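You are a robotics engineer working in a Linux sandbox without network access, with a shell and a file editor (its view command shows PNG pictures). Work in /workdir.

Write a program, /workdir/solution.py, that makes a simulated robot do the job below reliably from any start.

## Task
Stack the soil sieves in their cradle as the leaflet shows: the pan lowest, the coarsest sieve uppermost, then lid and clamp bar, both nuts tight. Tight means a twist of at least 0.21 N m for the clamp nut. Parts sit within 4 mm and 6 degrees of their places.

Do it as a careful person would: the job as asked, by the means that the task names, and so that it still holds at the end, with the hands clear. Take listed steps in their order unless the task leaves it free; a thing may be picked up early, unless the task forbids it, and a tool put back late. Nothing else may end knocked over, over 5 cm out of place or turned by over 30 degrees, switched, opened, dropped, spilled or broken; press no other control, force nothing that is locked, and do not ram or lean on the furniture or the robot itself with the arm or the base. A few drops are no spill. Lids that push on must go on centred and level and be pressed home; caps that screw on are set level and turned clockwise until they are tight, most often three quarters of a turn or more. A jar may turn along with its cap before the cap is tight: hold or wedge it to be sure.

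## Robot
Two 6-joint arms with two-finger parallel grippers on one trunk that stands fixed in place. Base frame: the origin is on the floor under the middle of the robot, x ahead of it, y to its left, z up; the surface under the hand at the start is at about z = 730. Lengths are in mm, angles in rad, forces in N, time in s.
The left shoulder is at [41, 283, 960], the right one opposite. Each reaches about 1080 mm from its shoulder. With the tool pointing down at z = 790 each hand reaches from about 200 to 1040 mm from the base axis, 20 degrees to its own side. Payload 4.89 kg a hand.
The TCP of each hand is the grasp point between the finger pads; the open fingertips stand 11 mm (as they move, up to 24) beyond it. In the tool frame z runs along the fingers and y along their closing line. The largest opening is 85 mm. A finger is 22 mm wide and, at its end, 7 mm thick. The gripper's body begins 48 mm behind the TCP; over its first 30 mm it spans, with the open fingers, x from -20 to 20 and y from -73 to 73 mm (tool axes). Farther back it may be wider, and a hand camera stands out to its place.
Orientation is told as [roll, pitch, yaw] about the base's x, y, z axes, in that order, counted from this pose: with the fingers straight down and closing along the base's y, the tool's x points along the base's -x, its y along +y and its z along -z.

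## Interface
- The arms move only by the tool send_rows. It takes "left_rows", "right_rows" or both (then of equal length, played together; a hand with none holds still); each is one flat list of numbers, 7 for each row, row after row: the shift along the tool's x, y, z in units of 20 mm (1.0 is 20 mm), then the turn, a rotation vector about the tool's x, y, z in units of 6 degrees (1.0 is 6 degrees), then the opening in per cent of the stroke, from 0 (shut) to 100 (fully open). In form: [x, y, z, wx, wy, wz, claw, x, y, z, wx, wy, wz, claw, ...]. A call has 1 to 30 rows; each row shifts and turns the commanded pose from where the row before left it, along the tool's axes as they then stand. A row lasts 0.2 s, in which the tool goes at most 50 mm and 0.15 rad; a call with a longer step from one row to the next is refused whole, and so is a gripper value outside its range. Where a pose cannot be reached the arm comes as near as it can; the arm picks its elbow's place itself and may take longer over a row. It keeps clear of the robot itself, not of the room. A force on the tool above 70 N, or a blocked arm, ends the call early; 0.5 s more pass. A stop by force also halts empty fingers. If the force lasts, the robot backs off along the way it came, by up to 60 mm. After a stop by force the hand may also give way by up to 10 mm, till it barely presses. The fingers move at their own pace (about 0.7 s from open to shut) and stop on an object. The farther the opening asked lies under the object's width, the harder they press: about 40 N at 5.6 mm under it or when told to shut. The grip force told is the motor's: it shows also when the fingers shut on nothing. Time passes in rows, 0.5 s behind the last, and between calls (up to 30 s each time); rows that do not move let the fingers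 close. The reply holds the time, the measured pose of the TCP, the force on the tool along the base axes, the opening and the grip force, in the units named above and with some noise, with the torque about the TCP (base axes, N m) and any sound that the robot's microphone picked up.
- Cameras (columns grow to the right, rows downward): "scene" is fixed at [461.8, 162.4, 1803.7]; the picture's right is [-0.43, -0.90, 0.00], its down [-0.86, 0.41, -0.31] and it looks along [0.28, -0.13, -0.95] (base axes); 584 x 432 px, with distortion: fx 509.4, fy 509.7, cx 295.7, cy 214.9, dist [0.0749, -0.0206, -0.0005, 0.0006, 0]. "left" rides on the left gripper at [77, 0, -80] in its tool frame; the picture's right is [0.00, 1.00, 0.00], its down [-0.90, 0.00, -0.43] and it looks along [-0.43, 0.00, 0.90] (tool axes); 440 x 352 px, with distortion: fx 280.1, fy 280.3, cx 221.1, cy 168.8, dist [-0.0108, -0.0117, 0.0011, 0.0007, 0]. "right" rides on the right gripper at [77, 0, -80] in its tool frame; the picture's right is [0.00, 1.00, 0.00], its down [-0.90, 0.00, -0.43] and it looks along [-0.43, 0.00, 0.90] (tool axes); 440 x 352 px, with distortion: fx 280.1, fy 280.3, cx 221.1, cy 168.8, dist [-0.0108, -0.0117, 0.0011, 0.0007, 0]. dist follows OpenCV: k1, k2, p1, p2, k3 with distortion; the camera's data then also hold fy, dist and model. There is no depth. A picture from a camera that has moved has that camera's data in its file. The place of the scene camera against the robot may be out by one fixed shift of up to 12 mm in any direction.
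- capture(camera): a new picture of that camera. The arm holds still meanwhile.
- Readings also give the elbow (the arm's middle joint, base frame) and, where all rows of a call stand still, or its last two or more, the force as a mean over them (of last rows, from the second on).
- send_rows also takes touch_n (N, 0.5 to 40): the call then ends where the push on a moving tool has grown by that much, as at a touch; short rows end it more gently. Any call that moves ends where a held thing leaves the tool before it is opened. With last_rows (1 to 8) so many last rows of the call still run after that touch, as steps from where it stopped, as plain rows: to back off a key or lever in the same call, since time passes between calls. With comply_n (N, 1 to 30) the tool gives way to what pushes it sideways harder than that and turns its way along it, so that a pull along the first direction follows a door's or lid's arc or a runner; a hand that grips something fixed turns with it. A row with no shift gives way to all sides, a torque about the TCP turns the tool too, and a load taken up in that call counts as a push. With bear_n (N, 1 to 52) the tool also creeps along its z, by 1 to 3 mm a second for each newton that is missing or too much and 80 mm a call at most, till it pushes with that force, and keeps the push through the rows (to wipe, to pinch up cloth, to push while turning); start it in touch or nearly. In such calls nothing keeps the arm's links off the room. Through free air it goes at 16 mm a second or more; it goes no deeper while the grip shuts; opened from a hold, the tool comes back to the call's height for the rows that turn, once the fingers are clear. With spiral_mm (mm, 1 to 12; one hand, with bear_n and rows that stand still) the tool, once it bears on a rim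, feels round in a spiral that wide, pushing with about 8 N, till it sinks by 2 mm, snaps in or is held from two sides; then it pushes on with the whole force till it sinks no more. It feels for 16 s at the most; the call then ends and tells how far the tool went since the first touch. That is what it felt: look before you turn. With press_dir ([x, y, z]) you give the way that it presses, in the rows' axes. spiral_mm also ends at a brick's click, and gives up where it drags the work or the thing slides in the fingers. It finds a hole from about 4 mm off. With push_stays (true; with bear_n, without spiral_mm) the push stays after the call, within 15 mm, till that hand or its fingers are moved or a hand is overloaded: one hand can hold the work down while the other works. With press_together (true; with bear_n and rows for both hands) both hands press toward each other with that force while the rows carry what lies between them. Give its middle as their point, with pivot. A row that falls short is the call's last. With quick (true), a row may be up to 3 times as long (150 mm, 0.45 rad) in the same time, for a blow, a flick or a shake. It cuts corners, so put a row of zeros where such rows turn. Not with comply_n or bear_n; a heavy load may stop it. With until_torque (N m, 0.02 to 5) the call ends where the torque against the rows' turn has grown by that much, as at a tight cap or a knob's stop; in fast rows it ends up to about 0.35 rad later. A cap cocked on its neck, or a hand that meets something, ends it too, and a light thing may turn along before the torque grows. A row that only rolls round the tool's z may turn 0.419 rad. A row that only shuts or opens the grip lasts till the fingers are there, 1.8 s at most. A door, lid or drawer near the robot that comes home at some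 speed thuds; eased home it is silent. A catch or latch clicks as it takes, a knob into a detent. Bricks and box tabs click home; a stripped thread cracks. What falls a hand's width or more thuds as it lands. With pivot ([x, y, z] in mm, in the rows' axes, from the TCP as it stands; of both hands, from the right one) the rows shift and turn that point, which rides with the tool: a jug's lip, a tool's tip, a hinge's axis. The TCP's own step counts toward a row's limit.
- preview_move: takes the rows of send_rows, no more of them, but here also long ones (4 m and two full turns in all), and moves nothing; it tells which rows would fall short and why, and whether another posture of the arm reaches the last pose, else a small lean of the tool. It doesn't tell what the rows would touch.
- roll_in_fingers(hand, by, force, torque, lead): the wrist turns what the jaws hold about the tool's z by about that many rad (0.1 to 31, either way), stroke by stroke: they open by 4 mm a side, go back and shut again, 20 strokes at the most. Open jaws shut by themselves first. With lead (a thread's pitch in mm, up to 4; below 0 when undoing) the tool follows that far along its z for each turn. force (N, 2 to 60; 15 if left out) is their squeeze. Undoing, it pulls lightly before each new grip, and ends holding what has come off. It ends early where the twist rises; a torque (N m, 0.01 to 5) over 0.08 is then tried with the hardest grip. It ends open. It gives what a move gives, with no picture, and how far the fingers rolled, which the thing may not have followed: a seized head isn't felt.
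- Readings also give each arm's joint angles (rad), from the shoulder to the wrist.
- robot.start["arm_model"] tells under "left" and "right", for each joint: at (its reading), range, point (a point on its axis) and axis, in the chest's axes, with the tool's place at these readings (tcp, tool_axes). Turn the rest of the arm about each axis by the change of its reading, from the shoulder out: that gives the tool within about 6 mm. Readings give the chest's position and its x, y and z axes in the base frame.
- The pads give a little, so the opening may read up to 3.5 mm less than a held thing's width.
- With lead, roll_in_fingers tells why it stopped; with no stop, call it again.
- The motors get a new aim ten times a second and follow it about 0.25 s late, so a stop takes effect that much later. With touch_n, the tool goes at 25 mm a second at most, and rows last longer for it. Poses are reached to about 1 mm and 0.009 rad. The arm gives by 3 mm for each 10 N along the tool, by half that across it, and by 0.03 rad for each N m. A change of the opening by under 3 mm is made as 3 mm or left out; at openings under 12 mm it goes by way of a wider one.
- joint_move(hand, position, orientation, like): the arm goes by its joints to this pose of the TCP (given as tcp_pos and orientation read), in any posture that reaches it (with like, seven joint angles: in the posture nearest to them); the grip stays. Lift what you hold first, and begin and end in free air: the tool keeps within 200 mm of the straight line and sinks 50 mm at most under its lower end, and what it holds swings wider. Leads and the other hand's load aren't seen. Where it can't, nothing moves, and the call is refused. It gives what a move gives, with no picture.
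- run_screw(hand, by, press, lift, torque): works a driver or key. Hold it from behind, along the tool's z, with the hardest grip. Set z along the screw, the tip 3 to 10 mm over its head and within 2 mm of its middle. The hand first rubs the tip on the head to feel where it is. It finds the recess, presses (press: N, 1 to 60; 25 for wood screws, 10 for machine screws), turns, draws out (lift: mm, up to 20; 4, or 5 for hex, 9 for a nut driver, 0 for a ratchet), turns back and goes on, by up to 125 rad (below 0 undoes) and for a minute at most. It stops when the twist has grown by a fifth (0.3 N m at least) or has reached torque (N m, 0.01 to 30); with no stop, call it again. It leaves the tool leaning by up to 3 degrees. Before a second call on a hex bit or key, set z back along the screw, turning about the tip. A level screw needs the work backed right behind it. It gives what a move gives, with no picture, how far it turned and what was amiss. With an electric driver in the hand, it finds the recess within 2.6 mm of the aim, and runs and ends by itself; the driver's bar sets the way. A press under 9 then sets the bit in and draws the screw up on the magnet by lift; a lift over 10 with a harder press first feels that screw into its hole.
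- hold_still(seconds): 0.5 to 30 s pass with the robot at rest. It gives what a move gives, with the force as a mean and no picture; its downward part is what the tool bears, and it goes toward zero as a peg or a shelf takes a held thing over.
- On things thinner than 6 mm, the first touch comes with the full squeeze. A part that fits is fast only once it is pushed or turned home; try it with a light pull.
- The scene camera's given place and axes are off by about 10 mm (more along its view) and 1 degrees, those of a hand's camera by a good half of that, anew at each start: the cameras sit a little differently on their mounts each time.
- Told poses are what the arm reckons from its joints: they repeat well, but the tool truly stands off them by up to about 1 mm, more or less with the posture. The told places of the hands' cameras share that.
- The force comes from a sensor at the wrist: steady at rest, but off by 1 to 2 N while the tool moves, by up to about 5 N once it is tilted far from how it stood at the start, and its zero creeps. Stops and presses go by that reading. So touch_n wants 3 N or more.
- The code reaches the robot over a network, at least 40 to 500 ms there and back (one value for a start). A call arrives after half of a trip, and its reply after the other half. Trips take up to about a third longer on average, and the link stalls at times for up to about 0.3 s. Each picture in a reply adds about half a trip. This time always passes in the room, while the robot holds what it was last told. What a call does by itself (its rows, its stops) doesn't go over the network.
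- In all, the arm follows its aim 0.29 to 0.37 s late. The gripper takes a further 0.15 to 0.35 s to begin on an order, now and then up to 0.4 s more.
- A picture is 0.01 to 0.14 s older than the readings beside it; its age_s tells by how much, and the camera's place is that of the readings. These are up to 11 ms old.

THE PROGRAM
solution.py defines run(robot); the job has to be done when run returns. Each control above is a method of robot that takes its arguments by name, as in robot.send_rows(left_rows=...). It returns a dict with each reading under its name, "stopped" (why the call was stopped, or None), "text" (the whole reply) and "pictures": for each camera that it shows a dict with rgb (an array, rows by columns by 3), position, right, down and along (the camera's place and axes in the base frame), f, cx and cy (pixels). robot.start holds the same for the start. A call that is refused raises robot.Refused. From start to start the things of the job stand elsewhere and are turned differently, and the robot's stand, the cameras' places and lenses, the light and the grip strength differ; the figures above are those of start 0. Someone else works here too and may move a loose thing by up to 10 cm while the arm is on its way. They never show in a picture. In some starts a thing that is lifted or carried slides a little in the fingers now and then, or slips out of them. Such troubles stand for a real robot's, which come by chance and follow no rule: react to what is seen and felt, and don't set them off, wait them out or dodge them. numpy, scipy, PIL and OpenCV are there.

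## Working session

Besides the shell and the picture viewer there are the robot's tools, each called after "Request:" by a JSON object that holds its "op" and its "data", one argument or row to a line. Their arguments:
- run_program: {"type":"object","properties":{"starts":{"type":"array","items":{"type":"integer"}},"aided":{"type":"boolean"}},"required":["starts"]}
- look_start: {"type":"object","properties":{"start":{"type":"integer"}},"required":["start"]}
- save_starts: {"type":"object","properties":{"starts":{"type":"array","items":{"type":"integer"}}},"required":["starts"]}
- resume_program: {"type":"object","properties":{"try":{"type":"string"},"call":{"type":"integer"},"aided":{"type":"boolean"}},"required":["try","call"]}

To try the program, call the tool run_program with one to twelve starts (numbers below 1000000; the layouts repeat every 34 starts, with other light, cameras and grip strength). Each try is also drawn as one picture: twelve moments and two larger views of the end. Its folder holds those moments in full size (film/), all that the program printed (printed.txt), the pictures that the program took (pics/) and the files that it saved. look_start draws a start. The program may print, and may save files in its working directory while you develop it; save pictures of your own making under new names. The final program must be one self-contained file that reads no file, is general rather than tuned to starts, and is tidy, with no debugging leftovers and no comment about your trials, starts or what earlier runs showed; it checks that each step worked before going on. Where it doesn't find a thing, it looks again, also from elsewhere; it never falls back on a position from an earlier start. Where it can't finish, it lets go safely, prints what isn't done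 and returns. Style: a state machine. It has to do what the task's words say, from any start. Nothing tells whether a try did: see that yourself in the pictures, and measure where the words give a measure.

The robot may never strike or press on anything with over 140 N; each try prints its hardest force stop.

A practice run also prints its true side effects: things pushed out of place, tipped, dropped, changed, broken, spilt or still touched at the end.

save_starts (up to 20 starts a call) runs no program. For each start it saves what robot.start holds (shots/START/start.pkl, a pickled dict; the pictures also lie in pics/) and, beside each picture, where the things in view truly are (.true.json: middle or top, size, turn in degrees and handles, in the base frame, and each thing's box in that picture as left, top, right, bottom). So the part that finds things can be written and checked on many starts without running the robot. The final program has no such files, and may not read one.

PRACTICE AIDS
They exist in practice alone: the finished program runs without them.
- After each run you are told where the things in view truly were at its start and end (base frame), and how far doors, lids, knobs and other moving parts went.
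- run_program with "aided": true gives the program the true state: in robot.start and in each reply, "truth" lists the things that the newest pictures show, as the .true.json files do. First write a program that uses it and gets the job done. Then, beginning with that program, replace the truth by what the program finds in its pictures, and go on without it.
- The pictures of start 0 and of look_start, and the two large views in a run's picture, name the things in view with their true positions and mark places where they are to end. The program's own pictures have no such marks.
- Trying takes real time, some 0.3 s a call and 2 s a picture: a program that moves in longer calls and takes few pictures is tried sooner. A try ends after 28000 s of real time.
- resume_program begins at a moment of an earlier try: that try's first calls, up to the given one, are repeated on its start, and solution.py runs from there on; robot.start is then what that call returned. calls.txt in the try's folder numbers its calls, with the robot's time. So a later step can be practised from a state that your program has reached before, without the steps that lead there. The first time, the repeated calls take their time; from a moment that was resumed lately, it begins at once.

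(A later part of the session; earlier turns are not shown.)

```bash
cd /workdir && ls src tmp | head -150 && wc -l src/* && cat src/60_planning.py
```

```text
src:
10_geometry.py
20_shapes.py
30_vision.py
40_finding.py
50_arm.py
60_planning.py
70_job.py
90_dev.py

tmp:
95_exp_bar.py
95_exp_drop.py
95_exp_flip.py
95_exp_rim.py
a.png
b.png
base.py
c.png
c1.py
c10.py
c11.py
c12.py
c13.py
c14.py
c15.py
c16.py
c17.py
c18.py
c19.py
c2.py
c20.py
c21.py
c22.py
c23.py
c24.py
c25.py
c26.py
c27.py
c28.py
c29.py
c3.py
c4.py
c5.py
c6.py
c7.py
c8.py
c9.py
cal_1.pkl
cal_10.pkl
cal_12.pkl
cal_14.pkl
cal_15.pkl
cal_16.pkl
cal_18.pkl
cal_2.pkl
cal_21.pkl
cal_23.pkl
cal_3.pkl
cal_5.pkl
cal_6.pkl
cal_8.pkl
cams_1.pkl
cams_10.pkl
cams_12.pkl
cams_14.pkl
cams_15.pkl
cams_16.pkl
cams_18.pkl
cams_2.pkl
cams_21.pkl
cams_23.pkl
cams_3.pkl
cams_5.pkl
cams_6.pkl
cams_8.pkl
caps.py
crop.py
dev.py
ds.py
e1.py
e10.py
e2.py
e3.py
e4.py
e5.py
e6.py
e7.py
e8.py
e9.py
ed.py
exp_head.py
lay.py
lg.sh
lv.py
mk.sh
mont.py
mounts0.pkl
o1.txt
o17.txt
o19.txt
o2.txt
poses.pkl
src_013
src_019
src_026
src_029
src_030
src_bak1
st.py
t1.py
t2.py
   96 src/10_geometry.py
  242 src/20_shapes.py
  190 src/30_vision.py
  260 src/40_finding.py
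  204 src/50_arm.py
  163 src/60_planning.py
  691 src/70_job.py
   86 src/90_dev.py
 1932 total


# ---------------------------------------------------------------- planning

FINGER_HALF_WIDTH = 11.0
LEAFLET_FOOT, LEAFLET_LEAN = 985.0, 0.36


@dataclass(frozen=True)
class Hold:
    """How a part is taken; heights count from its underside."""
    width: float       # between the pads
    opening: float     # of the fingers before and after
    middle: float      # height of the place that the pads press
    depth: float       # how far the fingertips pass that place
    floor: float       # least height of the fingertips
    sight: float       # camera distance for measuring the part
    hover: float = 0   # height over its seat from which it is lined up
    entry: float = 0   # height over its seat from which it is felt in


HOLDS = {PAN: Hold(80, 85, 16, 7, 7.5, 170, 22, 10), SIEVE: Hold(80, 85, 18, 8, 8.5, 170, 22, 10),
         LID: Hold(18, 40, 21, 7, 12.5, 170, 22, 10), BAR: Hold(34, 52, 7, 6, 0, 200, 38, 29),
         NUT: Hold(30, 50, 11, 6, 1, 145, 20, 10),
         UPTURNED[PAN]: Hold(80, 85, 14, 9, 3, 170), UPTURNED[SIEVE]: Hold(80, 85, 14, 9, 3, 170),
         UPTURNED[LID]: Hold(80, 85, 20.5, 10, 3, 170), UPTURNED[NUT]: Hold(30, 50, 6.5, 5, 1, 145)}


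def overreach(pose, subject, table):
    """How far the hand passes into the place where the leaflet may stand behind the subject."""
    foot = max(LEAFLET_FOOT, subject.skin[:, 0].max() + 24)
    points = apply(pose, PALM.skin)
    return max(float(np.max(points[:, 0] - LEAFLET_LEAN * (points[:, 2] - table))) - foot, 0.0)


def fingertips(opening):
    """The outer corners of the fingertips in the tool frame."""
    return np.array(list(product((-FINGER_HALF_WIDTH, FINGER_HALF_WIDTH), (-opening / 2 - 7, opening / 2 + 7),
                                 [finger_reach(opening)])))


def on_rim(part):
    return part.shape.round and tilt_of(part.pose) > 1


def grips(part):
    """Tool poses that take the part by its sides, each with its awkwardness.

    The tool may pitch about the closing line, as far as a right angle where the part stands on its rim;
    on the bar it may also lean a little across that line.
    """
    hold, round_part = HOLDS[part.shape], part.shape.round
    tips = np.vstack([fingertips(hold.width), fingertips(hold.opening)]) - UP * finger_reach(hold.width)
    lowest = part.skin[:, 2].min() + 1
    most, floor = (90, -np.inf) if on_rim(part) and part.shape is not LID else (45, hold.floor)
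    for yaw, pitch, roll in product(range(0, 360, 15 if round_part else 180), range(-most, most + 1, 5),
                                    [0] if round_part else range(-12, 13, 3)):
        axes = Rotation.from_euler("ZXY", (yaw, roll, pitch), degrees=True).as_matrix() @ FINGERS_DOWN
        local = frame(UP * hold.middle, axes)
        pose = part.pose @ local
        depth = min(hold.depth, (apply(local, tips)[:, 2].min() - floor) / max(-local[2, 2], 0.1),
                    (apply(pose, tips)[:, 2].min() - lowest) / max(-pose[2, 2], 0.1))
        if depth - hold.width / 2 * abs(axes[2, 1]) > (3 if round_part else -1):
            yield (abs(pitch) + 3 * abs(roll) + 2 * (hold.depth - depth),
                   pose @ frame(UP * (depth - finger_reach(hold.width))))


def straight_grip(part, spin):
    """Tool pose that takes the part along its axis."""
    hold = HOLDS[part.shape]
    height = hold.middle - hold.depth + finger_reach(hold.width)
    return part.pose @ frame(UP * height, turn(UP * spin) @ FINGERS_DOWN)


def choose_grip(room, part, approach, shunned=()):
    """The handiest grip that the arm reaches clear of other things; None if there is none."""
    arm, options = room.arm, []
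    for cost, pose in grips(part):
        ends = (pose, backed(pose, approach))
        if all(arm.reaches(end, 4) for end in ends) and apply(pose, PALM.skin)[:, 2].min() > room.table + 25:
            cost += 6 * abs(arm.twist(pose)) + 20 * np.arccos(-pose[2, 2]) + 0.5 * max(20 - arm.slack(pose), 0)
            cost += 25 * sum(np.linalg.norm(turn_between(pose, other)) < 0.2 for other in shunned)
            options.append((cost + 3 * overreach(pose, part, room.table), ends))
    best, least = None, np.inf
    for cost, ends in sorted(options, key=lambda option: option[0]):
        if cost > least:
            break
        gap = min(map(room.gap, ends))
        cost += 3 * max(12 - gap, 0)
        if gap > 0 and cost < least:
            best, least = ends[0], cost
    return best


def behind(bar, heading, opening):
    """Tool pose with both fingertips just behind the bar, and the level direction away from the robot."""
    ahead = unit(np.cross(bar.pose[:3, 0], UP))
    ahead *= np.copysign(1, ahead @ compass(np.array(heading)))
    section = apply(bar.pose, list(product([0], (-17, 17), (0, 12))))
    edge = max(section, key=lambda corner: corner @ (ahead + 0.2 * UP))
    pose = tool_pose(edge + 7 * (ahead - UP), np.arctan2(ahead[1], ahead[0]), unit(UP - 0.4 * ahead))
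    return pose @ frame((-FINGER_HALF_WIDTH, 0, -finger_reach(opening))), ahead


def squared(held):
    """The held part as the pads set it: midway between them and square to them."""
    across = held.pose[:3, 1] if not held.shape.round else unit(np.cross(held.pose[:3, 2], (1, 0, 0)))
    middle = frame(UP * HOLDS[held.shape].middle)
    pose = moved(held.pose @ middle, rotation=np.cross(across, (0, np.sign(across[1]), 0)))
    pose[1, 3] = 0
    return held.at(pose @ inverse(middle))


def righted(held, share):
    """The held part turned toward the tool's axis by this share of its slant."""
    axis = held.pose[:3, 2]
    return held.at(moved(held.pose, rotation=unit(np.cross(UP, axis)) * np.arccos(np.clip(-axis[2], -1, 1)) * share))


def tool_for(held, seat, spin):
    """The tool pose that has the held part on the seat; a slight slant is left to the seat to take out."""
    held = righted(held, float(-held.pose[2, 2] > np.cos(0.03)))
    return seat @ frame(axes=turn(UP * spin)) @ inverse(held.pose)


def choose_placing(room, held, seats, rise):
    """The handiest tool pose that puts the held part on one of the seats from straight above."""
    arm, options = room.arm, []
    for seat in seats:
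        for spin in np.radians(range(0, 360, 5 if held.shape.round else 180)):
            pose = tool_for(held, seat, spin)
            way = [moved(pose, UP * height) for height in np.linspace(0, rise, int(2 + rise / 40))]
            if all(arm.reaches(step, 3) for step in way) and apply(pose, PALM.skin)[:, 2].min() > room.table + 25:
                gap = min(room.gap(step, seat[2, 3] + SKIRT + 4) for step in way)
                cost = 3 * abs(arm.twist(pose)) - min(gap, 25) + 0.5 * max(20 - arm.slack(way[-1]), 0)
                options += [(cost, pose)] if gap > 5 and room.gap(pose) > -2 else []
    return min(options, key=lambda option: option[0])[1] if options else None


def seated_from(pose, held, seat):
    """The tool pose nearest to this one that has the held part on the seat."""
    spin = yaw_of(pose @ held.pose) - yaw_of(seat)
    return tool_for(held, seat, spin if held.shape.round else np.pi * np.round(spin / np.pi))


def towed(cradle, end, way):
    """The cradle's poses as the post at one end is drawn along a straight way; the rest trails behind."""
    post, yaw, poses = apply(cradle.pose, (end * POST_X, 0, 0)), yaw_of(cradle.pose), []
    count = int(np.ceil(np.linalg.norm(way) / 10))
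    for k in range(1, count + 1):
        yaw += end * np.cross(compass(np.array(yaw)), way / count)[2] / 175
        poses.append(frame(post + way * k / count - end * POST_X * compass(np.array(yaw)), turn(UP * yaw)))
    return poses


def other_post(cradle, end):
    return Body(Shape([Prism(PALE, PLATE_TOP, POST_TOP, POST_RADIUS, at=(-end * POST_X, 0))]), cradle.pose)


def post_grip(cradle, end, yaw):
    """Tool pose that takes a post low down, from the robot's side."""
    axis = UP * np.cos(0.84) - compass(np.array(yaw)) * np.sin(0.84)
    return tool_pose(apply(cradle.pose, (end * POST_X, 0, 57)) + 6 * axis, yaw, axis)
```

```bash
cd /workdir && cat src/70_job.py | head -520
```

```text
# --------------------------------------------------------------------- job

# The leaflet's order, with the height of each part's underside over the table.
STEPS = (("pan", 12), ("yellow sieve", 28), ("blue sieve", 50), ("red sieve", 72), ("green sieve", 94),
         ("orange sieve", 116), ("purple sieve", 138), ("lid", 160), ("bar", 171), ("nut", 183), ("nut", 183))
NUT_PERCH, NUT_PLAY, THREAD_PITCH, NUT_TORQUE = POST_TOP - 4.5, 0.4, 1.25, 0.3
CARRY_HEIGHT, APPROACH, NESTING_PLAY = 242.0, 35.0, 1.0
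MEETING_X, MEETING_HEIGHT, MEETING_BEARING = 660.0, 330.0, np.radians(55)

# Survey stations (x, y outward, lean) and directions of view (bearing, slant in degrees).
STATIONS = ((620, 470, 0), (620, 190, 0), (810, 190, 0.2), (810, 470, 0.2))
ALL_ROUND = ((-110, 18), (-55, 38), (0, 18), (0, 48), (55, 38), (110, 18))
THREE_SIDES = ((-65, 30), (0, 42), (65, 30))
TWO_SIDES = ((-65, 28), (65, 28))


class State(Enum):
    SURVEY = auto()
    CALIBRATE = auto()
    TAKE_STOCK = auto()
    CHOOSE = auto()
    DRAW_CRADLE = auto()
    INSPECT = auto()
    SEARCH = auto()
    RAKE = auto()
    GRASP = auto()
    TURN_OVER = auto()
    CARRY = auto()
    LINE_UP = auto()
    SET_DOWN = auto()
    SET_ASIDE = auto()
    SCREW = auto()
    CHECK = auto()
    TIGHTEN = auto()
    RECOVER = auto()
    FINISH = auto()
    END = auto()


# How often a state may be entered for one step of the leaflet.
PATIENCE = {State.SURVEY: 5, State.CHOOSE: 24, State.LINE_UP: 40, State.SET_DOWN: 30, State.TIGHTEN: 24,
            State.FINISH: 3}
MOST_TOWS = 6


class Upset(Exception):
    """A move was stopped or cannot be made, or the part left the fingers."""


class Job:
    """The state machine: each state is the method of that name, and returns the next state."""

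    def __init__(self, robot):
        self.robot = robot
        self.arms = [Arm(robot, "left"), Arm(robot, "right")]
        self.arm = self.arms[0]      # the arm at work; the other one is parked
        self.table = TABLE
        self.cradle = None
        self.stack = []              # parts that were seen to be seated
        self.loose = []              # parts that lie about
        self.part = None             # the part in the works
        self.held = None             # that part in the tool frame, while it is held
        self.laid = None             # that part in the cradle, till it is checked
        self.seat = self.goal = None
        self.overview, self.close_views = [], []
        self.ground = self.extent = None
        self.misses, self.shunned = 0, []
        self.tight = 0               # how many times in a row a nut was found tight
        self.visits = Counter()

    def run(self):
        state = State.SURVEY
        while state is not State.END:
            self.visits[state, len(self.stack)] += 1
            if self.tries(state) > PATIENCE.get(state, 14):
                print(f"giving up: no progress in {state.name}")
                state = State.END if state is State.FINISH else State.FINISH
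                continue
            try:
                state = getattr(self, state.name.lower())()
            except (Upset, self.robot.Refused) as trouble:
                print(f"{state.name}: {trouble}")
                state = state if state is State.FINISH else State.RECOVER
        left = [name for name, _ in STEPS[len(self.stack):]] + ["tightening"] * (self.tight < 3)
        print("not done: " + ", ".join(left) if left else "done: the sieves are stacked and clamped")

    def tries(self, state):
        """How often the state was entered for the present step of the leaflet."""
        return self.visits[state, len(self.stack)]

    # Getting about.

    def bodies(self, without=None):
        return [body for body in (self.cradle, self.laid, *self.stack, *self.loose) if body and body is not without]

    def room(self, opening=None, without=None, arm=None):
        """The arm's room as it stands, or else that of the bare hand at this opening."""
        arm = arm or self.arm
        if opening is None:
            return Room(arm, self.table, self.bodies(without), arm.opening, self.held)
        return Room(arm, self.table, self.bodies(without), opening)

    def move(self, goal, pace=45.0):
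        if self.arm.miss(goal) > 0.5 and not self.arm.go(goal, pace=pace):
            raise Upset(self.arm.reply["stopped"] or "a pose was not reached")

    def travel(self, goal):
        way = self.room().route(goal)
        if not way:
            raise Upset("no way is clear")
        for waypoint in way:
            if np.linalg.norm((waypoint - self.arm.aim)[:3]) > 3 or waypoint is goal:
                self.move(waypoint, 25.0 if self.held or waypoint is goal else 45.0)

    def parking(self, arm):
        return tool_pose((540, 470 * arm.outward, self.table + 300), 0)

    def park(self):
        self.travel(self.parking(self.arm))

    def use(self, arm):
        if arm is not self.arm:
            self.park()
            self.arm = arm

    def arm_for(self, part):
        """The arm nearer to the part, unless only the other one can take it to a seat."""
        def merit(arm):
            slack = arm.slack(tool_pose(part.face, 0))
            return slack > -30 and any(self.can_serve(arm, seat, 0) for seat in self.seats(part.name)), slack
        return max(self.arms, key=merit)

    def look_round(self, subject, target, distance, directions):
        """Pictures of the target from these directions, or from the nearest ones that the arm can take.

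        After each setback the directions are turned a little.
        """
        if self.arm.opening < STROKE - 2:
            self.arm.grip(STROKE)
        arm, room, views = self.arm, self.room(), []
        setbacks = self.tries(State.SEARCH) + self.tries(State.SURVEY) - (not self.stack)
        heading = arm.heading(tool_pose(target, 0)) + 0.3 * np.sin(2.4 * setbacks)
        if arm.twist(arm.aim) > 0:
            directions = directions[::-1]
        for bearing, slant in directions:
            for farther, share, steeper in product((1, 1.35, 1.7), (1, 0.8, 0.6, 0.4, 0.2), (0, 10, 20, -10)):
                pose = arm.viewpoint(target, heading + np.radians(bearing * share), np.radians(slant + steeper),
                                     distance * farther)
                if (arm.reaches(pose) and room.gap(pose) > 22 and room.height(pose) > 45
                        and not overreach(pose, subject, self.table)):
                    self.travel(pose)
                    views.append(arm.look())
                    break
        return views

    # The cradle and its seats.

    def seats(self, name):
        """Where the part of this name may go."""
        if name != "nut":
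            return [self.cradle.pose @ frame(UP * dict(STEPS)[name])]
        posts = [self.cradle.pose @ frame((*post, NUT_PERCH)) for post in POSTS]
        nuts = [body for body in (*self.stack, self.laid) if body and body.shape is NUT]
        return [post for post in posts if all(apart(post, nut.pose) > 20 for nut in nuts)]

    def can_serve(self, arm, seat, spare):
        return arm.slack(tool_pose((*seat[:2, 3], self.table + CARRY_HEIGHT), 0)) > spare

    def handy(self, pose, spare):
        """Whether a cradle at this pose is near enough for the arms that have parts left to put in."""
        for part in self.loose:
            arm = max(self.arms, key=lambda arm: arm.slack(tool_pose(part.face, 0)))
            spots = [(*post, 0) for post in POSTS] if part.name == "nut" else [(0, 0, 0)]
            if not all(self.can_serve(arm, pose @ frame(spot), spare) for spot in spots):
                return False
        return True

    def shift_cradle(self, cradle):
        """Take the cradle to stand here now, with all that is in it."""
        change = cradle.pose @ inverse(self.cradle.pose)
        for body in filter(None, (*self.stack, self.laid)):
            body.pose = change @ body.pose
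        self.cradle = cradle

    def spot_cradle(self, views, area):
        """Look for the cradle afresh in these views; True where it was found."""
        seen = sightings(views, self.table, [CRADLE], area)
        if not seen or seen[0].match < (0.3 if self.stack else 0.55):
            return False
        if self.cradle and abs(wrap(yaw_of(seen[0].pose) - yaw_of(self.cradle.pose))) > np.pi / 2:
            seen[0].pose = seen[0].pose @ frame(axes=turn(UP * np.pi))
        self.cradle = self.cradle or seen[0]
        self.shift_cradle(seen[0].at(frame((*seen[0].pose[:2, 3], self.table), turn(UP * yaw_of(seen[0].pose)))))
        return True

    def follow_cradle(self, views):
        """Measure the cradle in these views; True where they bear it out."""
        for again in (False, True):
            if again and not self.spot_cradle(views, around(self.cradle.face, 220)):
                break
            cradle = measure(self.cradle, views, self.bodies(self.cradle))
            if cradle.match > 0.55:
                self.shift_cradle(cradle)
                return True
        return False

    # Finding things.

    def survey(self):
        """Look over the whole table, each time from other places."""
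        count = sum(n for (state, _), n in self.visits.items() if state is State.SURVEY) - 1
        shift = 45 * compass(np.array(2.4 * count)) * (count > 0)
        self.overview = []
        for arm in self.arms[::-1]:
            self.use(arm)
            arm.grip(STROKE)
            views = []
            for x, y, slope in STATIONS:
                station = tool_pose(shift + (x, y * arm.outward, self.table + 300), 0, unit(UP - (slope, 0, 0)))
                self.travel(arm.drawn_in(station))
                views.append(arm.look())
            arm.camera.cast = colour_cast(views, self.table)
            self.overview += views
        if self.ground:
            found = self.follow_cradle(self.overview) or self.spot_cradle(self.overview, WORKTOP)
            return State.TAKE_STOCK if found else State.SURVEY
        return State.CALIBRATE if self.spot_cradle(self.overview, WORKTOP) else State.SURVEY

    def calibrate(self):
        """Learn how each camera sits on its hand, from the empty cradle."""
        for arm in sorted(self.arms, key=lambda arm: arm is not self.arm):
            self.use(arm)
            views = self.look_round(self.cradle, self.cradle.pose[:3, 3] + UP * 60, 320, ALL_ROUND)
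            if len(views) < 3 or not self.spot_cradle(views, around(self.cradle.face, 200)):
                return State.SURVEY
            self.cradle = calibrate(self.cradle, views)
            self.table = self.cradle.pose[2, 3]
            if self.cradle.match < 0.6:
                return State.SURVEY
        return State.TAKE_STOCK if self.overview else State.CHOOSE

    @property
    def front(self):
        """How near to the robot things stood at the start; the table's edge is not much nearer."""
        return self.extent[..., 0].min()

    def missing(self):
        return [name for name, _ in STEPS[len(self.stack) + bool(self.laid):]]

    def take_stock(self):
        """Name and place all loose parts from the survey's pictures."""
        self.loose = []
        self.loose = identify(self.overview, self.table + 7, self.missing(), self.bodies())
        if not self.ground:
            self.ground = Ground(self.overview, self.table, self.cradle)
            self.extent = cv2.convexHull(np.array([body.face[:2] for body in self.bodies()], np.float32))
        views, self.overview = self.overview, []
        if self.missing() and not self.laid and not self.next_part():
            found = self.look_for(self.missing()[0], views, WORKTOP)
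            if found:
                return self.book(found)
        return State.CHECK if self.stack or self.laid else State.CHOOSE

    def look_for(self, name, views, area):
        """The part that is due, lying anyhow in this area or on top of the stack."""
        area = (max(area[0][0], self.front - 75), area[0][1]), area[1]
        levels = (self.table + 7, area), (self.table + STEPS[len(self.stack)][1], around(self.cradle.face, 150))
        return find_fallen(views, name, self.bodies(), levels)

    def book(self, part):
        """Note the part that is due as seated, as a nut that is yet to be run down, or as loose."""
        on_seat = part.shape not in UPRIGHT and min(apart(part.pose, seat) for seat in self.seats(part.name)) < 3
        height = part.pose[2, 3] - self.table - STEPS[len(self.stack)][1]
        if on_seat and -4 < height < 2 and tilt_of(part.pose) < (0.2 if part.shape is NUT else 0.06):
            self.stack.append(part)
            self.shunned = []
        elif on_seat and part.shape is NUT and 0 < height < 10:
            self.laid = part
            return State.SCREW
        else:
            self.loose.append(part)
        return State.CHOOSE

    def next_part(self):
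        """The loose part that is due next, if it is known where one lies."""
        parts = [part for part in self.loose if [part.name] == self.missing()[:1]]
        return min(parts, key=lambda part: apart(part.pose, self.cradle.pose), default=None)

    def choose(self):
        if len(self.stack) == len(STEPS):
            return State.TIGHTEN
        self.part = self.next_part()
        if not self.part:
            return State.SURVEY
        if not self.handy(self.cradle.pose, 3 if self.stack else 8) and self.tries(State.DRAW_CRADLE) < MOST_TOWS:
            return State.DRAW_CRADLE
        self.use(self.arm_for(self.part))
        return State.INSPECT

    def update(self, part):
        self.loose[self.loose.index(self.part)] = self.part = part

    def confirmed(self, part, views, method=reckon):
        """The part measured in these views, or None where they do not show it there."""
        others = self.bodies(part)
        found = method(part, views, others)
        sure = min(rate(found, [view], others) for view in views) > LEAST_MATCH - 0.1 and found.match > LEAST_MATCH
        sunk = found.skin[:, 2].min() < self.table - 5
        return found if sure and not sunk and name_of(found, views, others) == part.name else None

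    def inspect(self):
        """Measure the part from close by."""
        part = self.part
        self.close_views = self.look_round(part, part.face, HOLDS[part.shape].sight, TWO_SIDES)
        found = self.close_views and self.confirmed(part, self.close_views)
        if not found:
            return State.SEARCH
        self.update(found)
        return State.GRASP

    def search(self):
        """Look round the place where the part was last known to be."""
        place = np.array([*self.part.face[:2], self.table + 20])
        views = self.look_round(self.part, place, 320, THREE_SIDES)
        self.loose.remove(self.part)
        found = self.look_for(self.part.name, views, around(place, 240))
        return self.book(found) if found else State.CHOOSE

    # Bringing the cradle within reach.

    def plan_tow(self):
        """The arm, the grip on a post, the way to draw it, and where the cradle should then stand."""
        rim, options = self.cradle.shape.skin[self.cradle.shape.skin[:, 2] < 3], []
        for end, bearing in product((-1, 1), np.radians(range(105, 256, 15))):
            direction, crowding = compass(bearing), 0.0
            for k, pose in enumerate(towed(self.cradle, end, 240 * direction), 1):
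                points = apply(pose, rim)
                nearest = min([body.distance(points + 10 * UP).min() for body in self.loose] + [50])
                crowding += max(12 - self.ground.room(points).min(), 0) * min(k / 3, 1) + max(20 - nearest, 0)
                crowding += max(self.front - 10 - points[:, 0].min(), 0)
                if self.handy(pose, 22):
                    options.append((10 * k + 3 * crowding, end, 10 * k * direction, pose))
                    break
        for _, end, way, pose in sorted(options, key=lambda option: option[0]):
            arms = sorted(self.arms, key=lambda arm: -arm.outward * pose[1, 3])
            for yaw, arm in product((0, -0.4, 0.4, -0.8, 0.8), arms):
                grip = post_grip(self.cradle, end, yaw)
                if all(self.clear_at_post(arm, self.cradle.at(stand), end, moved(grip, shift))
                       for stand, shift in ((self.cradle.pose, 0 * way), (pose, way))):
                    return arm, end, yaw, way
        return None

    def clear_at_post(self, arm, cradle, end, grip):
        """Whether the arm can come down to this grip on a post, and leave it again."""
        change = cradle.pose @ inverse(self.cradle.pose)
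        bodies = [other_post(cradle, end), *self.loose, *(body.at(change @ body.pose) for body in self.stack)]
        room = Room(arm, self.table, bodies, 50)
        poses = [grip, *(moved(backed(grip, 60), UP * rise) for rise in (0, 40, 80, 120))]
        return all(arm.reaches(pose) and room.gap(pose) > 10 for pose in poses)

    def draw_cradle(self):
        """Draw the cradle nearer by one of its posts."""
        plan = self.plan_tow()
        if not plan:
            return State.CHOOSE
        arm, end, yaw, way = plan
        self.use(arm)
        arm.grip(50)
        grip = post_grip(self.cradle, end, yaw)
        self.travel(backed(grip, 60))
        if arm.go(grip, pace=8, touch_n=6) and 4 < arm.grip(0) < 14:
            start = arm.pose
            arm.go(moved(arm.aim, way), pace=5, touch_n=25)
            drawn = (arm.pose - start)[:3, 3] * (1, 1, 0)
            self.shift_cradle(self.cradle.at([self.cradle.pose, *towed(self.cradle, end, drawn)][-1]))
        arm.grip(50)
        self.move(backed(arm.aim, 60), 20)
        arm.grip(STROKE)
        return State.CHECK if self.stack else State.CALIBRATE

    # Taking a part.

    def rake(self):
        """Draw a bar that lies too far out, or stands on its edge, toward the robot."""
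        arm = self.arm
        pose, ahead = behind(self.part, arm.heading(self.part.pose), arm.grip(40))
        self.travel(arm.drawn_in(moved(pose, UP * 25), 2))
        arm.go(arm.drawn_in(pose, 2), pace=4, touch_n=4)
        arm.go(moved(arm.aim, -46 * ahead), pace=4, touch_n=8)
        self.move(moved(arm.aim, UP * APPROACH + 5 * ahead), 8)
        return State.SEARCH

    def let_go(self):
        """Open the fingers and draw them back."""
        self.held = None
        self.arm.grip(HOLDS[self.part.shape].opening)
        self.move(self.arm.drawn_in(moved(self.arm.aim, UP * APPROACH), 2), 12)

    def plan_grip(self):
        return choose_grip(self.room(HOLDS[self.part.shape].opening, self.part), self.part, APPROACH, self.shunned)

    def grasp(self):
        grip = self.plan_grip()
        if grip is None and on_rim(self.part):
            self.update(self.part.turned_over())
            grip = self.plan_grip()
        if grip is None:
            return State.RAKE if self.part.shape is BAR else State.SEARCH
        arm, hold = self.arm, HOLDS[self.part.shape]
        arm.grip(hold.opening)
        self.travel(backed(grip, APPROACH))
        found = self.confirmed(self.part, [*self.close_views, arm.look()], measure)
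        if not found:
            self.shunned += [grip] * (self.tries(State.SEARCH) > 0)
            return State.SEARCH
        grip = moved(grip, found.face - self.part.face)
        self.update(found)
        if not arm.feel_in(grip, hold.width):
            self.shunned.append(grip)
            self.let_go()
            return State.INSPECT
        self.held = found.at(inverse(arm.pose) @ found.pose)
        skew = abs(self.held.pose[1, 2]) * (found.shape is BAR)
        self.held = squared(self.held)
        self.loose.remove(found)
        self.move(arm.drawn_in(moved(arm.aim, UP * APPROACH), 2), 8)
        if not self.see_held(arm.look()) or skew > 0.05 or -self.held.pose[2, 2] < np.cos(0.85):
            self.shunned.append(grip)
            return State.SET_ASIDE
        self.misses = 0
        if self.held.shape in UPRIGHT:
            return State.TURN_OVER if -self.held.pose[2, 2] > np.cos(0.3) else State.SET_ASIDE
        return State.CARRY

    def turn_over(self):
        """Pass a part that lay on its head to the other hand, which takes it from the other side."""
        giver, taker = self.arm, self.arms[self.arm is self.arms[0]]
        ready = {arm: tool_pose((720, 300 * arm.outward, self.table + MEETING_HEIGHT), 0) for arm in self.arms}
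        self.travel(ready[giver])
        try:
            along = compass(np.array(MEETING_BEARING * giver.outward))
            self.move(tool_pose((MEETING_X, 0, self.table + MEETING_HEIGHT), 0, along), 25)
            if self.see_held(giver.look()):
                self.take_from(giver, taker)
        finally:
            for arm in (taker, giver):
                if arm.pose[2, 2] > -0.9:
                    for goal in (backed(arm.aim, 50 if arm is taker else 25), ready[arm]):
                        arm.go(goal, pace=20) or arm.go(goal, pace=20)
            for arm in self.arms:
                if arm is not self.arm:
                    arm.go(self.parking(arm))
        return State.CARRY if self.arm is taker and self.see_held(taker.look()) else State.SET_ASIDE

    def take_from(self, giver, taker):
        """Take the giver's part with the fingers crosswise to the giver's; the giver then lets go."""
        part = self.held.at(giver.pose @ self.held.pose).turned_over()
        grip = min((straight_grip(part, spin) for spin in np.radians(range(0, 360, 3))),
                   key=lambda pose: 10 * abs(pose[:3, 1] @ giver.pose[:3, 1]) + abs(taker.twist(pose)))
        taker.grip(HOLDS[part.shape].opening)
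        if not taker.go(backed(grip, 80), pace=25):
            return
        hand = Body(fingers_shape(giver.opening), giver.pose)
        seen = fit(part, [taker.look()], (1.5, 1.5, 1.5, 0.01, 0.01, 0.01), [hand], (8, 6, 4, 3, 2, 2))
        if seen.match > LEAST_MATCH:
            grip, part = moved(grip, seen.face - part.face), seen
        if taker.feel_in(grip, HOLDS[part.shape].width):
            giver.grip(HOLDS[self.held.shape].opening)
            self.arm, self.part, self.held = taker, part, squared(part.at(inverse(taker.pose) @ part.pose))
        else:
            taker.grip(HOLDS[part.shape].opening)

    def holding(self):
        return bool(self.held) and abs(self.arm.opening - HOLDS[self.held.shape].width) < 5

    def see_held(self, view):
        """Measure how the part sits in the fingers; True where the picture shows it."""
        if not self.holding():
            raise Upset("the part is not in the fingers")
        found = measure_held(self.held.at(self.arm.pose @ self.held.pose), view, self.arm.pose, self.bodies())
        if found.match > LEAST_HELD_MATCH:
            self.held = found.at(inverse(self.arm.pose) @ found.pose)
        return found.match > LEAST_HELD_MATCH

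    # Putting it in.

    def carry(self):
        """Take the part to a little above its seat."""
        hold, seats = HOLDS[self.held.shape], self.seats(self.held.name)
        rise = max(self.table + POST_TOP + 15 - seats[0][2, 3], hold.hover)
        self.goal = choose_placing(self.room(hold.opening), self.held, seats, rise)
        if self.goal is None:
            return State.SET_ASIDE
        self.seat = min(seats, key=lambda seat: apart(seat, self.goal @ self.held.pose))
        if apart(self.arm.pose, self.cradle.pose) > 130:
            self.travel(self.foot_of_climb())
        self.travel(moved(self.goal, UP * hold.hover))
        return State.LINE_UP

    def foot_of_climb(self):
        """Where the part, carried low so far, is to rise: by the cradle, off the table's edge and other parts."""
        arm, room, options = self.arm, self.room(), [(np.inf, self.arm.aim)]
        for radius, bearing in product((150, 180, 210), np.radians(range(0, 360, 15))):
            place = self.cradle.pose[:3, 3] + radius * compass(bearing)
            pose = room.raised(frame(place, self.goal[:3, :3]), LOW_WAY)
            top = moved(pose, UP * (POST_TOP + 22 - LOW_WAY))
            if arm.slack(top) > 15 and min(map(room.gap, arm.through([pose, top], 40))) > 20:
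                beside = min([apart(pose, part.pose) - part.shape.size for part in self.loose] + [100])
                cost = apart(pose, self.goal) + 0.6 * apart(pose, arm.pose) + 2 * max(self.front + 110 - place[0], 0)
                cost += 60 * abs(compass(bearing) @ self.cradle.pose[:3, 0])
                options.append((cost + max(self.held.shape.size + 20 - beside, 0), pose))
        return min(options, key=lambda option: option[0])[1]

    def line_up(self):
        """See the part and what it goes on in one picture, and aim accordingly."""
        view = self.arm.look()
        if not self.see_held(view):
            return State.SET_ASIDE
```

```bash
cd /workdir && sed -n 520,700p src/70_job.py; cat src/50_arm.py
```

```text
            return State.SET_ASIDE
        held = self.held.at(self.arm.pose @ self.held.pose)
        top = [body for body in (self.cradle, *self.stack) if body.shape is not NUT][-1]
        for base in (top, self.cradle):
            seen = fit(base, [view], (1.5, 1.5, 1e-3, 1e-5, 1e-5, 0.01), [*self.bodies(base), held], (6, 4, 3, 2, 2))
            if seen.match > 0.3 and apart(seen.pose, base.pose) < 4:
                break
        else:
            return State.SET_ASIDE
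        seat = self.seat
        if held.shape not in (BAR, NUT):
            inward = (seat - base.pose)[:2, 3]      # the play between the parts is used to keep the stack straight
            inward = unit(inward) * min(np.linalg.norm(inward), NESTING_PLAY)
            seat = frame((*seen.pose[:2, 3] + inward, seat[2, 3]), seat[:3, :3])
        goal = seated_from(self.goal, self.held, seat)
        if np.linalg.norm((goal - self.goal)[:3, 3]) > 8 or np.linalg.norm(turn_between(goal, self.goal)) > 0.08:
            return State.CARRY
        self.goal = goal
        return State.SET_DOWN

    def feel_down(self, goal, beyond):
        """Lower the part till it bears, at most so far beyond the goal; return its height over the goal."""
        arm, before = self.arm, np.inf
        for force in (4, 5, 6):
            arm.go(moved(arm.aim, UP * (goal[2, 3] - beyond - arm.pose[2, 3])), pace=2, touch_n=force)
            if not self.holding() or "left the tool" in (arm.reply["stopped"] or ""):
                raise Upset("the part left the fingers")
            height = arm.pose[2, 3] - goal[2, 3]
            if height < 1 or height > before - 1.5:
                break
            before = height
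        return height

    def set_down(self):
        """Feel the part into its seat; where it stays high, lift it and try again a little aside."""
        arm, hold = self.arm, HOLDS[self.held.shape]
        goal = moved(self.goal, 0.9 * np.sqrt(max(self.misses - 1, 0)) * compass(np.array(2.4 * self.misses)))
        self.move(moved(goal, UP * hold.entry), 8)
        arm.settle(moved(goal, UP * hold.entry))
        if self.feel_down(goal, 3) > 2:
            self.misses += 1
            self.move(moved(arm.aim, UP * (goal[2, 3] + hold.hover - arm.pose[2, 3])), 5)
            return State.LINE_UP if self.misses < 8 else State.SET_ASIDE
        self.laid = self.held.at(arm.pose @ self.held.pose)
        self.let_go()
        return State.SCREW if self.laid.shape is NUT else State.CHECK

    def free_spots(self):
        """Poses at which the held part may lie level on the table or on a board, the nearest first."""
        shape, spots = self.held.shape, []
        rim = np.vstack([(shape.size + 12) * compass(np.linspace(0, 2 * np.pi, 24)), np.zeros(3)])
        rim[:, 1] *= 1 if shape.round else 0.35
        here = (self.arm.pose @ self.held.pose)[:3, 3]
        for place in level_grid(np.arange(690, 910, 15.0), np.arange(-500, 501, 15.0), self.table).reshape(-1, 3):
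            if cv2.pointPolygonTest(self.extent, tuple(map(float, place[:2])), False) > 0:
                for yaw in (0,) if shape.round else (0, np.pi / 2):
                    pose = frame(place, turn(UP * yaw))
                    points = apply(pose, rim)
                    gap = distance_from(self.bodies(), points + 10 * UP).min()
                    bare = np.mean(self.ground.room(points) > 0)
                    if gap > 10 and self.arm.slack(tool_pose(place + 60 * UP, 0)) > 25:
                        cost = np.linalg.norm(place - here) + 2000 * min(bare, 1 - bare) - 4 * min(gap, 40)
                        spots.append((cost, pose))
        return [pose for _, pose in sorted(spots, key=lambda spot: spot[0])]

    def set_aside(self):
        """Put the part down on a free spot, as level as the hand allows, to take it afresh."""
        room, spots = self.room(HOLDS[self.held.shape].opening), self.free_spots()[:40]
        placings = (choose_placing(room, righted(self.held, share), [spot], 60)
                    for share in (0, 0.4, 0.7, 1) for spot in spots)
        goal = next((placing for placing in placings if placing is not None), None)
        if goal is None:
            return State.CARRY
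        goal = moved(goal, UP * (self.table - apply(goal, self.held.skin)[:, 2].min()))
        self.travel(moved(goal, UP * 40))
        self.see_held(self.arm.look())
        self.feel_down(goal, 12)
        self.part = self.held.at(self.arm.pose @ self.held.pose)
        self.loose.append(self.part)
        self.let_go()
        return State.CHECK

    # The nuts.

    def turn_nut(self, nut, angle):
        """Take the nut on its post from straight above and turn it by this angle; True where it gets tight first."""
        arm, hold = self.arm, HOLDS[NUT]
        grip = tool_pose(nut.pose[:3, 3] + UP * (hold.middle - hold.depth + finger_reach(hold.width)), 0)
        grip = tool_pose(grip[:3, 3], arm.heading(grip))
        self.part, stopped = nut, None
        arm.grip(hold.opening)
        self.travel(arm.drawn_in(backed(grip, 26), 2))
        seen = fit(nut, [arm.look()], (1, 1, 0.7, 0.03, 0.03, 0.01), self.bodies(nut), (8, 6, 4, 3, 2, 2))
        if seen.match > LEAST_MATCH and arm.feel_in(moved(grip, seen.face - nut.face), hold.width):
            while angle > 0.5 and not stopped:
                arm.read(self.robot.roll_in_fingers(hand=arm.side, by=min(angle, 30.0), lead=THREAD_PITCH,
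                                                    torque=NUT_TORQUE))
                arm.aim, stopped, rolled = arm.pose, arm.reply["stopped"], abs(arm.reply["fingers rolled"])
                nut.pose[2, 3] -= THREAD_PITCH * rolled / (2 * np.pi)
                angle -= max(rolled, 1.0)
        self.let_go()
        return "torque" in (stopped or "")

    def screw(self):
        """Run the nut down to just above the bar; one nut alone would only tip the bar."""
        way = min(self.laid.pose[2, 3] - self.table, NUT_PERCH) - STEPS[-1][1] - NUT_PLAY
        self.turn_nut(self.laid, float(2 * np.pi * way / THREAD_PITCH))
        return State.CHECK

    def tighten(self):
        """Tighten the nuts by turns, till each has met the torque with the other one tight."""
        nut = self.stack[-1]
        self.use(max(self.arms, key=lambda arm: (arm is self.arm) * 50 + arm.slack(tool_pose(nut.face, 0))))
        self.tight = self.tight + 1 if self.turn_nut(nut, 3.0) else 0
        self.stack[-2:] = nut, self.stack[-2]
        return State.FINISH if self.tight >= 3 else State.TIGHTEN

    # Checking, and coping.

    def check(self):
        """Measure the cradle with the arm that works next, and see that the last part is seated."""
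        upcoming = self.next_part()
        self.use(self.arm_for(upcoming) if upcoming else self.arm)
        top = self.laid or (self.stack[-1] if self.stack else self.cradle)
        target = np.array([*self.cradle.pose[:2, 3], (top.face[2] + self.table) / 2 + 30])
        views = self.look_round(self.cradle, target, 280, THREE_SIDES)
        if len(views) < 2 or not self.follow_cradle(views):
            return State.SURVEY
        covered = any(apart(part.pose, self.cradle.pose) < 90 for part in self.loose)
        if self.stack and not self.laid and not covered:
            self.laid = self.stack.pop()
        if not self.laid:
            return State.CHOOSE
        self.part, found = self.laid, self.confirmed(self.laid, views)
        self.laid = None
        if found and found.pose[2, 3] > self.table + STEPS[len(self.stack)][1] - 4:
            return self.book(found)
        self.loose.append(self.part)
        return State.SEARCH

    def recover(self):
        """After a stop or a loss: get clear, and find out how things stand."""
        arm, lost = self.arm, self.held
        arm.rest(1.0)
        if self.holding():
            arm.go(arm.drawn_in(moved(arm.aim, UP * APPROACH), 2), pace=8)
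            return State.SET_ASIDE
        self.held = None
        if not lost:
            arm.grip(max(arm.opening, 40))
            arm.go(arm.drawn_in(moved(arm.aim, UP * APPROACH), 2), pace=8)
            return State.SURVEY
        place = (arm.pose @ lost.pose)[:3, 3]
        seat = min(self.seats(lost.name), key=lambda seat: apart(seat, frame(place)))
        arm.go(arm.drawn_in(moved(arm.aim, UP * APPROACH), 2), pace=8)
        if apart(seat, frame(place)) < 45:
            self.laid = lost.at(seat)
            return State.CHECK
        self.part = lost.at(frame((*place[:2], self.table + 7)))
        self.loose.append(self.part)
        return State.SEARCH

    def finish(self):
        """Leave the hands empty and clear."""
        if self.holding():
            self.set_aside()
        self.park()
        return State.END


def run(robot):
    Job(robot).run()


# -------------------------------------------------------------------- arms

STROKE = 85.0
WRIST_RADIUS = 55.0
MOST_TWIST = np.radians(160)
LOW_WAY = 56.0


class Arm:
    """One arm: its readings, its reach, and moves between poses in the base frame."""

    def __init__(self, robot, side):
        self.robot, self.side = robot, side
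        self.outward = 1 if side == "left" else -1
        self.camera = Camera()
        self.read(robot.start)
        self.claw = min(100 * self.opening / STROKE, 100.0)
        self.aim = self.pose
        self.eye = apply(inverse(self.pose), robot.start["pictures"][side]["position"])
        self.measure(robot.start)

    def measure(self, start):
        """Take the lengths of the links from the arm's model."""
        model = start["arm_model"][self.side]
        chest = frame(start["chest position"], np.array(start["chest axes"]).T)
        base, _, _, elbow, wrist, bend, flange = apply(chest, model["point"])
        hinge, along = np.array(model["axis"][1]), np.array(model["tool_axes"][2])
        centre = flange + along * ((bend - flange) @ along)
        upper = elbow - base
        self.base = base
        self.hand_length = float(np.linalg.norm(centre - apply(chest, model["tcp"])))
        self.offset = float((centre - base) @ hinge)
        self.link = float((centre - wrist) @ unit(np.cross(along, hinge)))
        self.full_stretch = float(np.linalg.norm(upper - hinge * (upper @ hinge)) + np.linalg.norm(wrist - elbow))

    def read(self, reply):
        position, angles, self.force, self.opening = (
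            np.array(reply[f"{self.side}_{name}"], float)[()]
            for name in ("tcp_pos", "orientation", "ft_force", "grip_width"))
        self.pose = frame(position, Rotation.from_euler("xyz", angles).as_matrix() @ FINGERS_DOWN)
        self.reply = reply

    # What the arm can reach.

    def heading(self, pose):
        """Compass direction in which the arm stretches to this pose."""
        centre = pose[:3, 3] - pose[:3, 2] * self.hand_length - self.base
        return float(np.arctan2(centre[1], centre[0]) - np.arcsin(self.offset / max(np.hypot(*centre[:2]), 200)))

    def wrist(self, pose):
        """The three joints of the wrist at this pose, from the hand toward the elbow."""
        hinge = compass(np.array(self.heading(pose) + np.pi / 2))
        first = pose[:3, 3] - pose[:3, 2] * self.hand_length
        second = first - self.link * unit(np.cross(pose[:3, 2], hinge))
        return np.array([first, second, second - hinge * self.offset])

    def limb(self, pose):
        """Points along the wrist and the forearm at this pose."""
        joints = self.wrist(pose)
        back = self.base - joints[2]
        rise = np.arccos(min(np.linalg.norm(back) / self.full_stretch, 1))
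        forearm = turn(unit(np.cross(back, UP)) * rise) @ unit(back)
        return np.vstack([joints, (joints[1:] + joints[:-1]) / 2, joints[2] + np.outer((60, 120, 180, 240), forearm)])

    def slack(self, pose):
        """How much farther than this pose the arm could stretch."""
        return self.full_stretch - float(np.linalg.norm(self.wrist(pose)[2] - self.base))

    def twist(self, pose):
        """The wrist's turn at this pose, zero with the camera toward the shoulder."""
        return wrap(tool_yaw(pose) - self.heading(pose))

    def reaches(self, pose, spare=6.0):
        return self.slack(pose) > spare and abs(self.twist(pose)) < MOST_TWIST

    def drawn_in(self, pose, spare=15.0):
        """The pose, brought toward the shoulder if it is too far out."""
        while self.slack(pose) < spare:
            pose = moved(pose, -5 * compass(np.array(self.heading(pose))))
        return pose

    def viewpoint(self, target, bearing, slant, distance):
        """Tool pose from which the camera, looking along the bearing, sees the target past the fingers."""
        ahead = compass(np.array(bearing))
        tilt = slant - np.radians(15)
        pose = tool_pose(np.zeros(3), bearing, UP * np.cos(tilt) - ahead * np.sin(tilt))
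        eye = target + distance * (UP * np.cos(slant) - ahead * np.sin(slant))
        return moved(pose, eye - apply(pose, self.eye))

    def path(self, start, goal, pace, turn_pace=0.13):
        """Poses on the straight way to the goal; the wrist never turns through its stop."""
        yaws = [self.heading(p) + self.twist(p) for p in (start, goal)]
        tilting = 2 * np.linalg.norm(goal[:3, 2] - start[:3, 2]) / np.linalg.norm(goal[:3, 2] + start[:3, 2])
        swing = np.hypot(tilting, yaws[1] - yaws[0])
        count = int(np.ceil(max(np.linalg.norm(goal[:3, 3] - start[:3, 3]) / pace, swing / turn_pace, 1e-3)))
        return [tool_pose(start[:3, 3] * (1 - s) + goal[:3, 3] * s, yaws[0] * (1 - s) + yaws[1] * s,
                          -unit(start[:3, 2] * (1 - s) + goal[:3, 2] * s))
                for s in np.arange(1, count + 1) / count]

    def through(self, goals, pace, turn_pace=0.13):
        poses = [goals[0]]
        for goal in goals[1:]:
            poses += self.path(poses[-1], goal, pace, turn_pace)
        return poses

    # Moving.  Rows count from the commanded pose, which is kept track of as the aim.

    def play(self, poses, **options):
        """Send the rows that lead through the poses.  True where the call ran to its end."""
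        poses, rows = [self.aim, *poses], []
        for before, after in zip(poses, poses[1:]):
            step = inverse(before) @ after
            rows += [*step[:3, 3] / 20, *turn_between(np.eye(4), step) / np.radians(6), self.claw]
        self.read(self.robot.send_rows(**{f"{self.side}_rows": [float(v) for v in rows]}, **options))
        stopped = bool(self.reply["stopped"])
        self.aim = min(self.through(poses, 0.25, 0.002), key=self.miss) if stopped else poses[-1]
        push = np.linalg.norm(self.force)
        astray = self.miss(self.aim) > 6 + 0.4 * push
        if astray or "is now the measured one" in self.reply["text"]:
            self.aim = self.pose
        elif push < 4 and np.linalg.norm(poses[-1][:3, 3] - poses[0][:3, 3]) > 30:
            self.aim = moved(self.aim, 0.3 * (self.pose - self.aim)[:3, 3], 0.3 * turn_between(self.aim, self.pose))
        return not (stopped or astray)

    def miss(self, pose):
        """How far the tool stands from the pose, its turn included."""
        return np.linalg.norm((self.pose - pose)[:3, 3]) + 40 * np.linalg.norm((self.pose - pose)[:3, :3])

    def go(self, *goals, pace=45.0, **options):
        """Move through the goals in straight lines.  True where the last one was reached."""
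        poses = self.through([self.aim, *goals], pace)
        return all(self.play(poses[k:k + 30], **options) for k in range(1, len(poses), 30))

    def settle(self, goal):
        """Take out what the last move has left between the tool and the goal."""
        for _ in range(2):
            shift, rotation = (goal - self.pose)[:3, 3], turn_between(self.pose, goal)
            if np.linalg.norm(shift @ goal[:3, :2]) > 0.6 or np.linalg.norm(rotation) > 0.008:
                self.go(moved(self.aim, shift, rotation))

    def grip(self, opening):
        self.claw = float(np.clip(100 * opening / STROKE, 0, 100))
        self.play([self.aim])
        return self.opening

    def feel_in(self, grip, width):
        """Bring the open fingers from before a thing to the grip, and shut them; True if they hold that width."""
        if not self.go(backed(grip, 24), pace=10):
            return False
        self.settle(backed(grip, 24))
        if not self.go(backed(self.aim, -24), pace=4, touch_n=4):
            if apply(inverse(self.pose), grip[:3, 3])[2] > 8:
                return False
            self.go(backed(self.aim, 1.5), pace=2)
        return -4 < self.grip(0) - width < 3.5

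    def rest(self, seconds):
        self.read(self.robot.hold_still(seconds=seconds))

    def look(self):
        picture = self.robot.capture(camera=self.side)["pictures"][self.side]
        return View(picture, self.camera, self.pose, self.opening)


class Room:
    """What an arm has to keep clear of: the table and the things on it."""

    def __init__(self, arm, table, bodies, opening, load=None):
        self.arm, self.table = arm, table
        self.points = np.vstack([body.skin for body in bodies] + [np.zeros((1, 3))])
        self.tall = self.points[self.points[:, 2] > self.points[:, 2].max() - 100]
        self.solids = [Body(PALM, np.eye(4)), Body(fingers_shape(opening), np.eye(4))]
        self.solids += [load] if load else []
        self.skin = np.vstack([body.skin for body in self.solids])

    def gap(self, pose, above=0.0):
        """The least distance of the hand, its load and the wrist from all that stands above this height."""
        gap = np.linalg.norm(self.tall[:, None] - self.arm.limb(pose), axis=2).min() - WRIST_RADIUS
        local = apply(inverse(pose), self.points[self.points[:, 2] >= above])
        local = local[(np.linalg.norm(local[:, :2], axis=1) < 150) & (local[:, 2] < 100)]
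        return min([gap] + [body.distance(local).min() for body in self.solids if len(local)])

    def height(self, pose):
        """How high above the table the lowest point of the hand and its load is."""
        return float(apply(pose, self.skin)[:, 2].min() - self.table)

    def raised(self, pose, height):
        return self.arm.drawn_in(moved(pose, UP * max(height - self.height(pose), 0)))

    def route(self, goal):
        """Waypoints to the goal: the lowest way that passes well clear of all things; None if no way is clear."""
        arm, ways = self.arm, []
        least = min(0.0, self.gap(arm.aim) - 2)
        wanted = max(min(18.0, self.gap(arm.aim) - 2, self.gap(goal) - 2), least)
        for height in (LOW_WAY, 75, 130, POST_TOP + 22, POST_TOP + 60):
            way = [self.raised(arm.aim, height), self.raised(goal, height), goal]
            gap = min(self.gap(pose) for pose in arm.through([arm.aim, *way], 25, 0.25))
            if gap >= wanted:
                return way
            ways.append((gap, way))
        gap, way = max(ways, key=lambda entry: entry[0])
        return way if gap >= least else None
```

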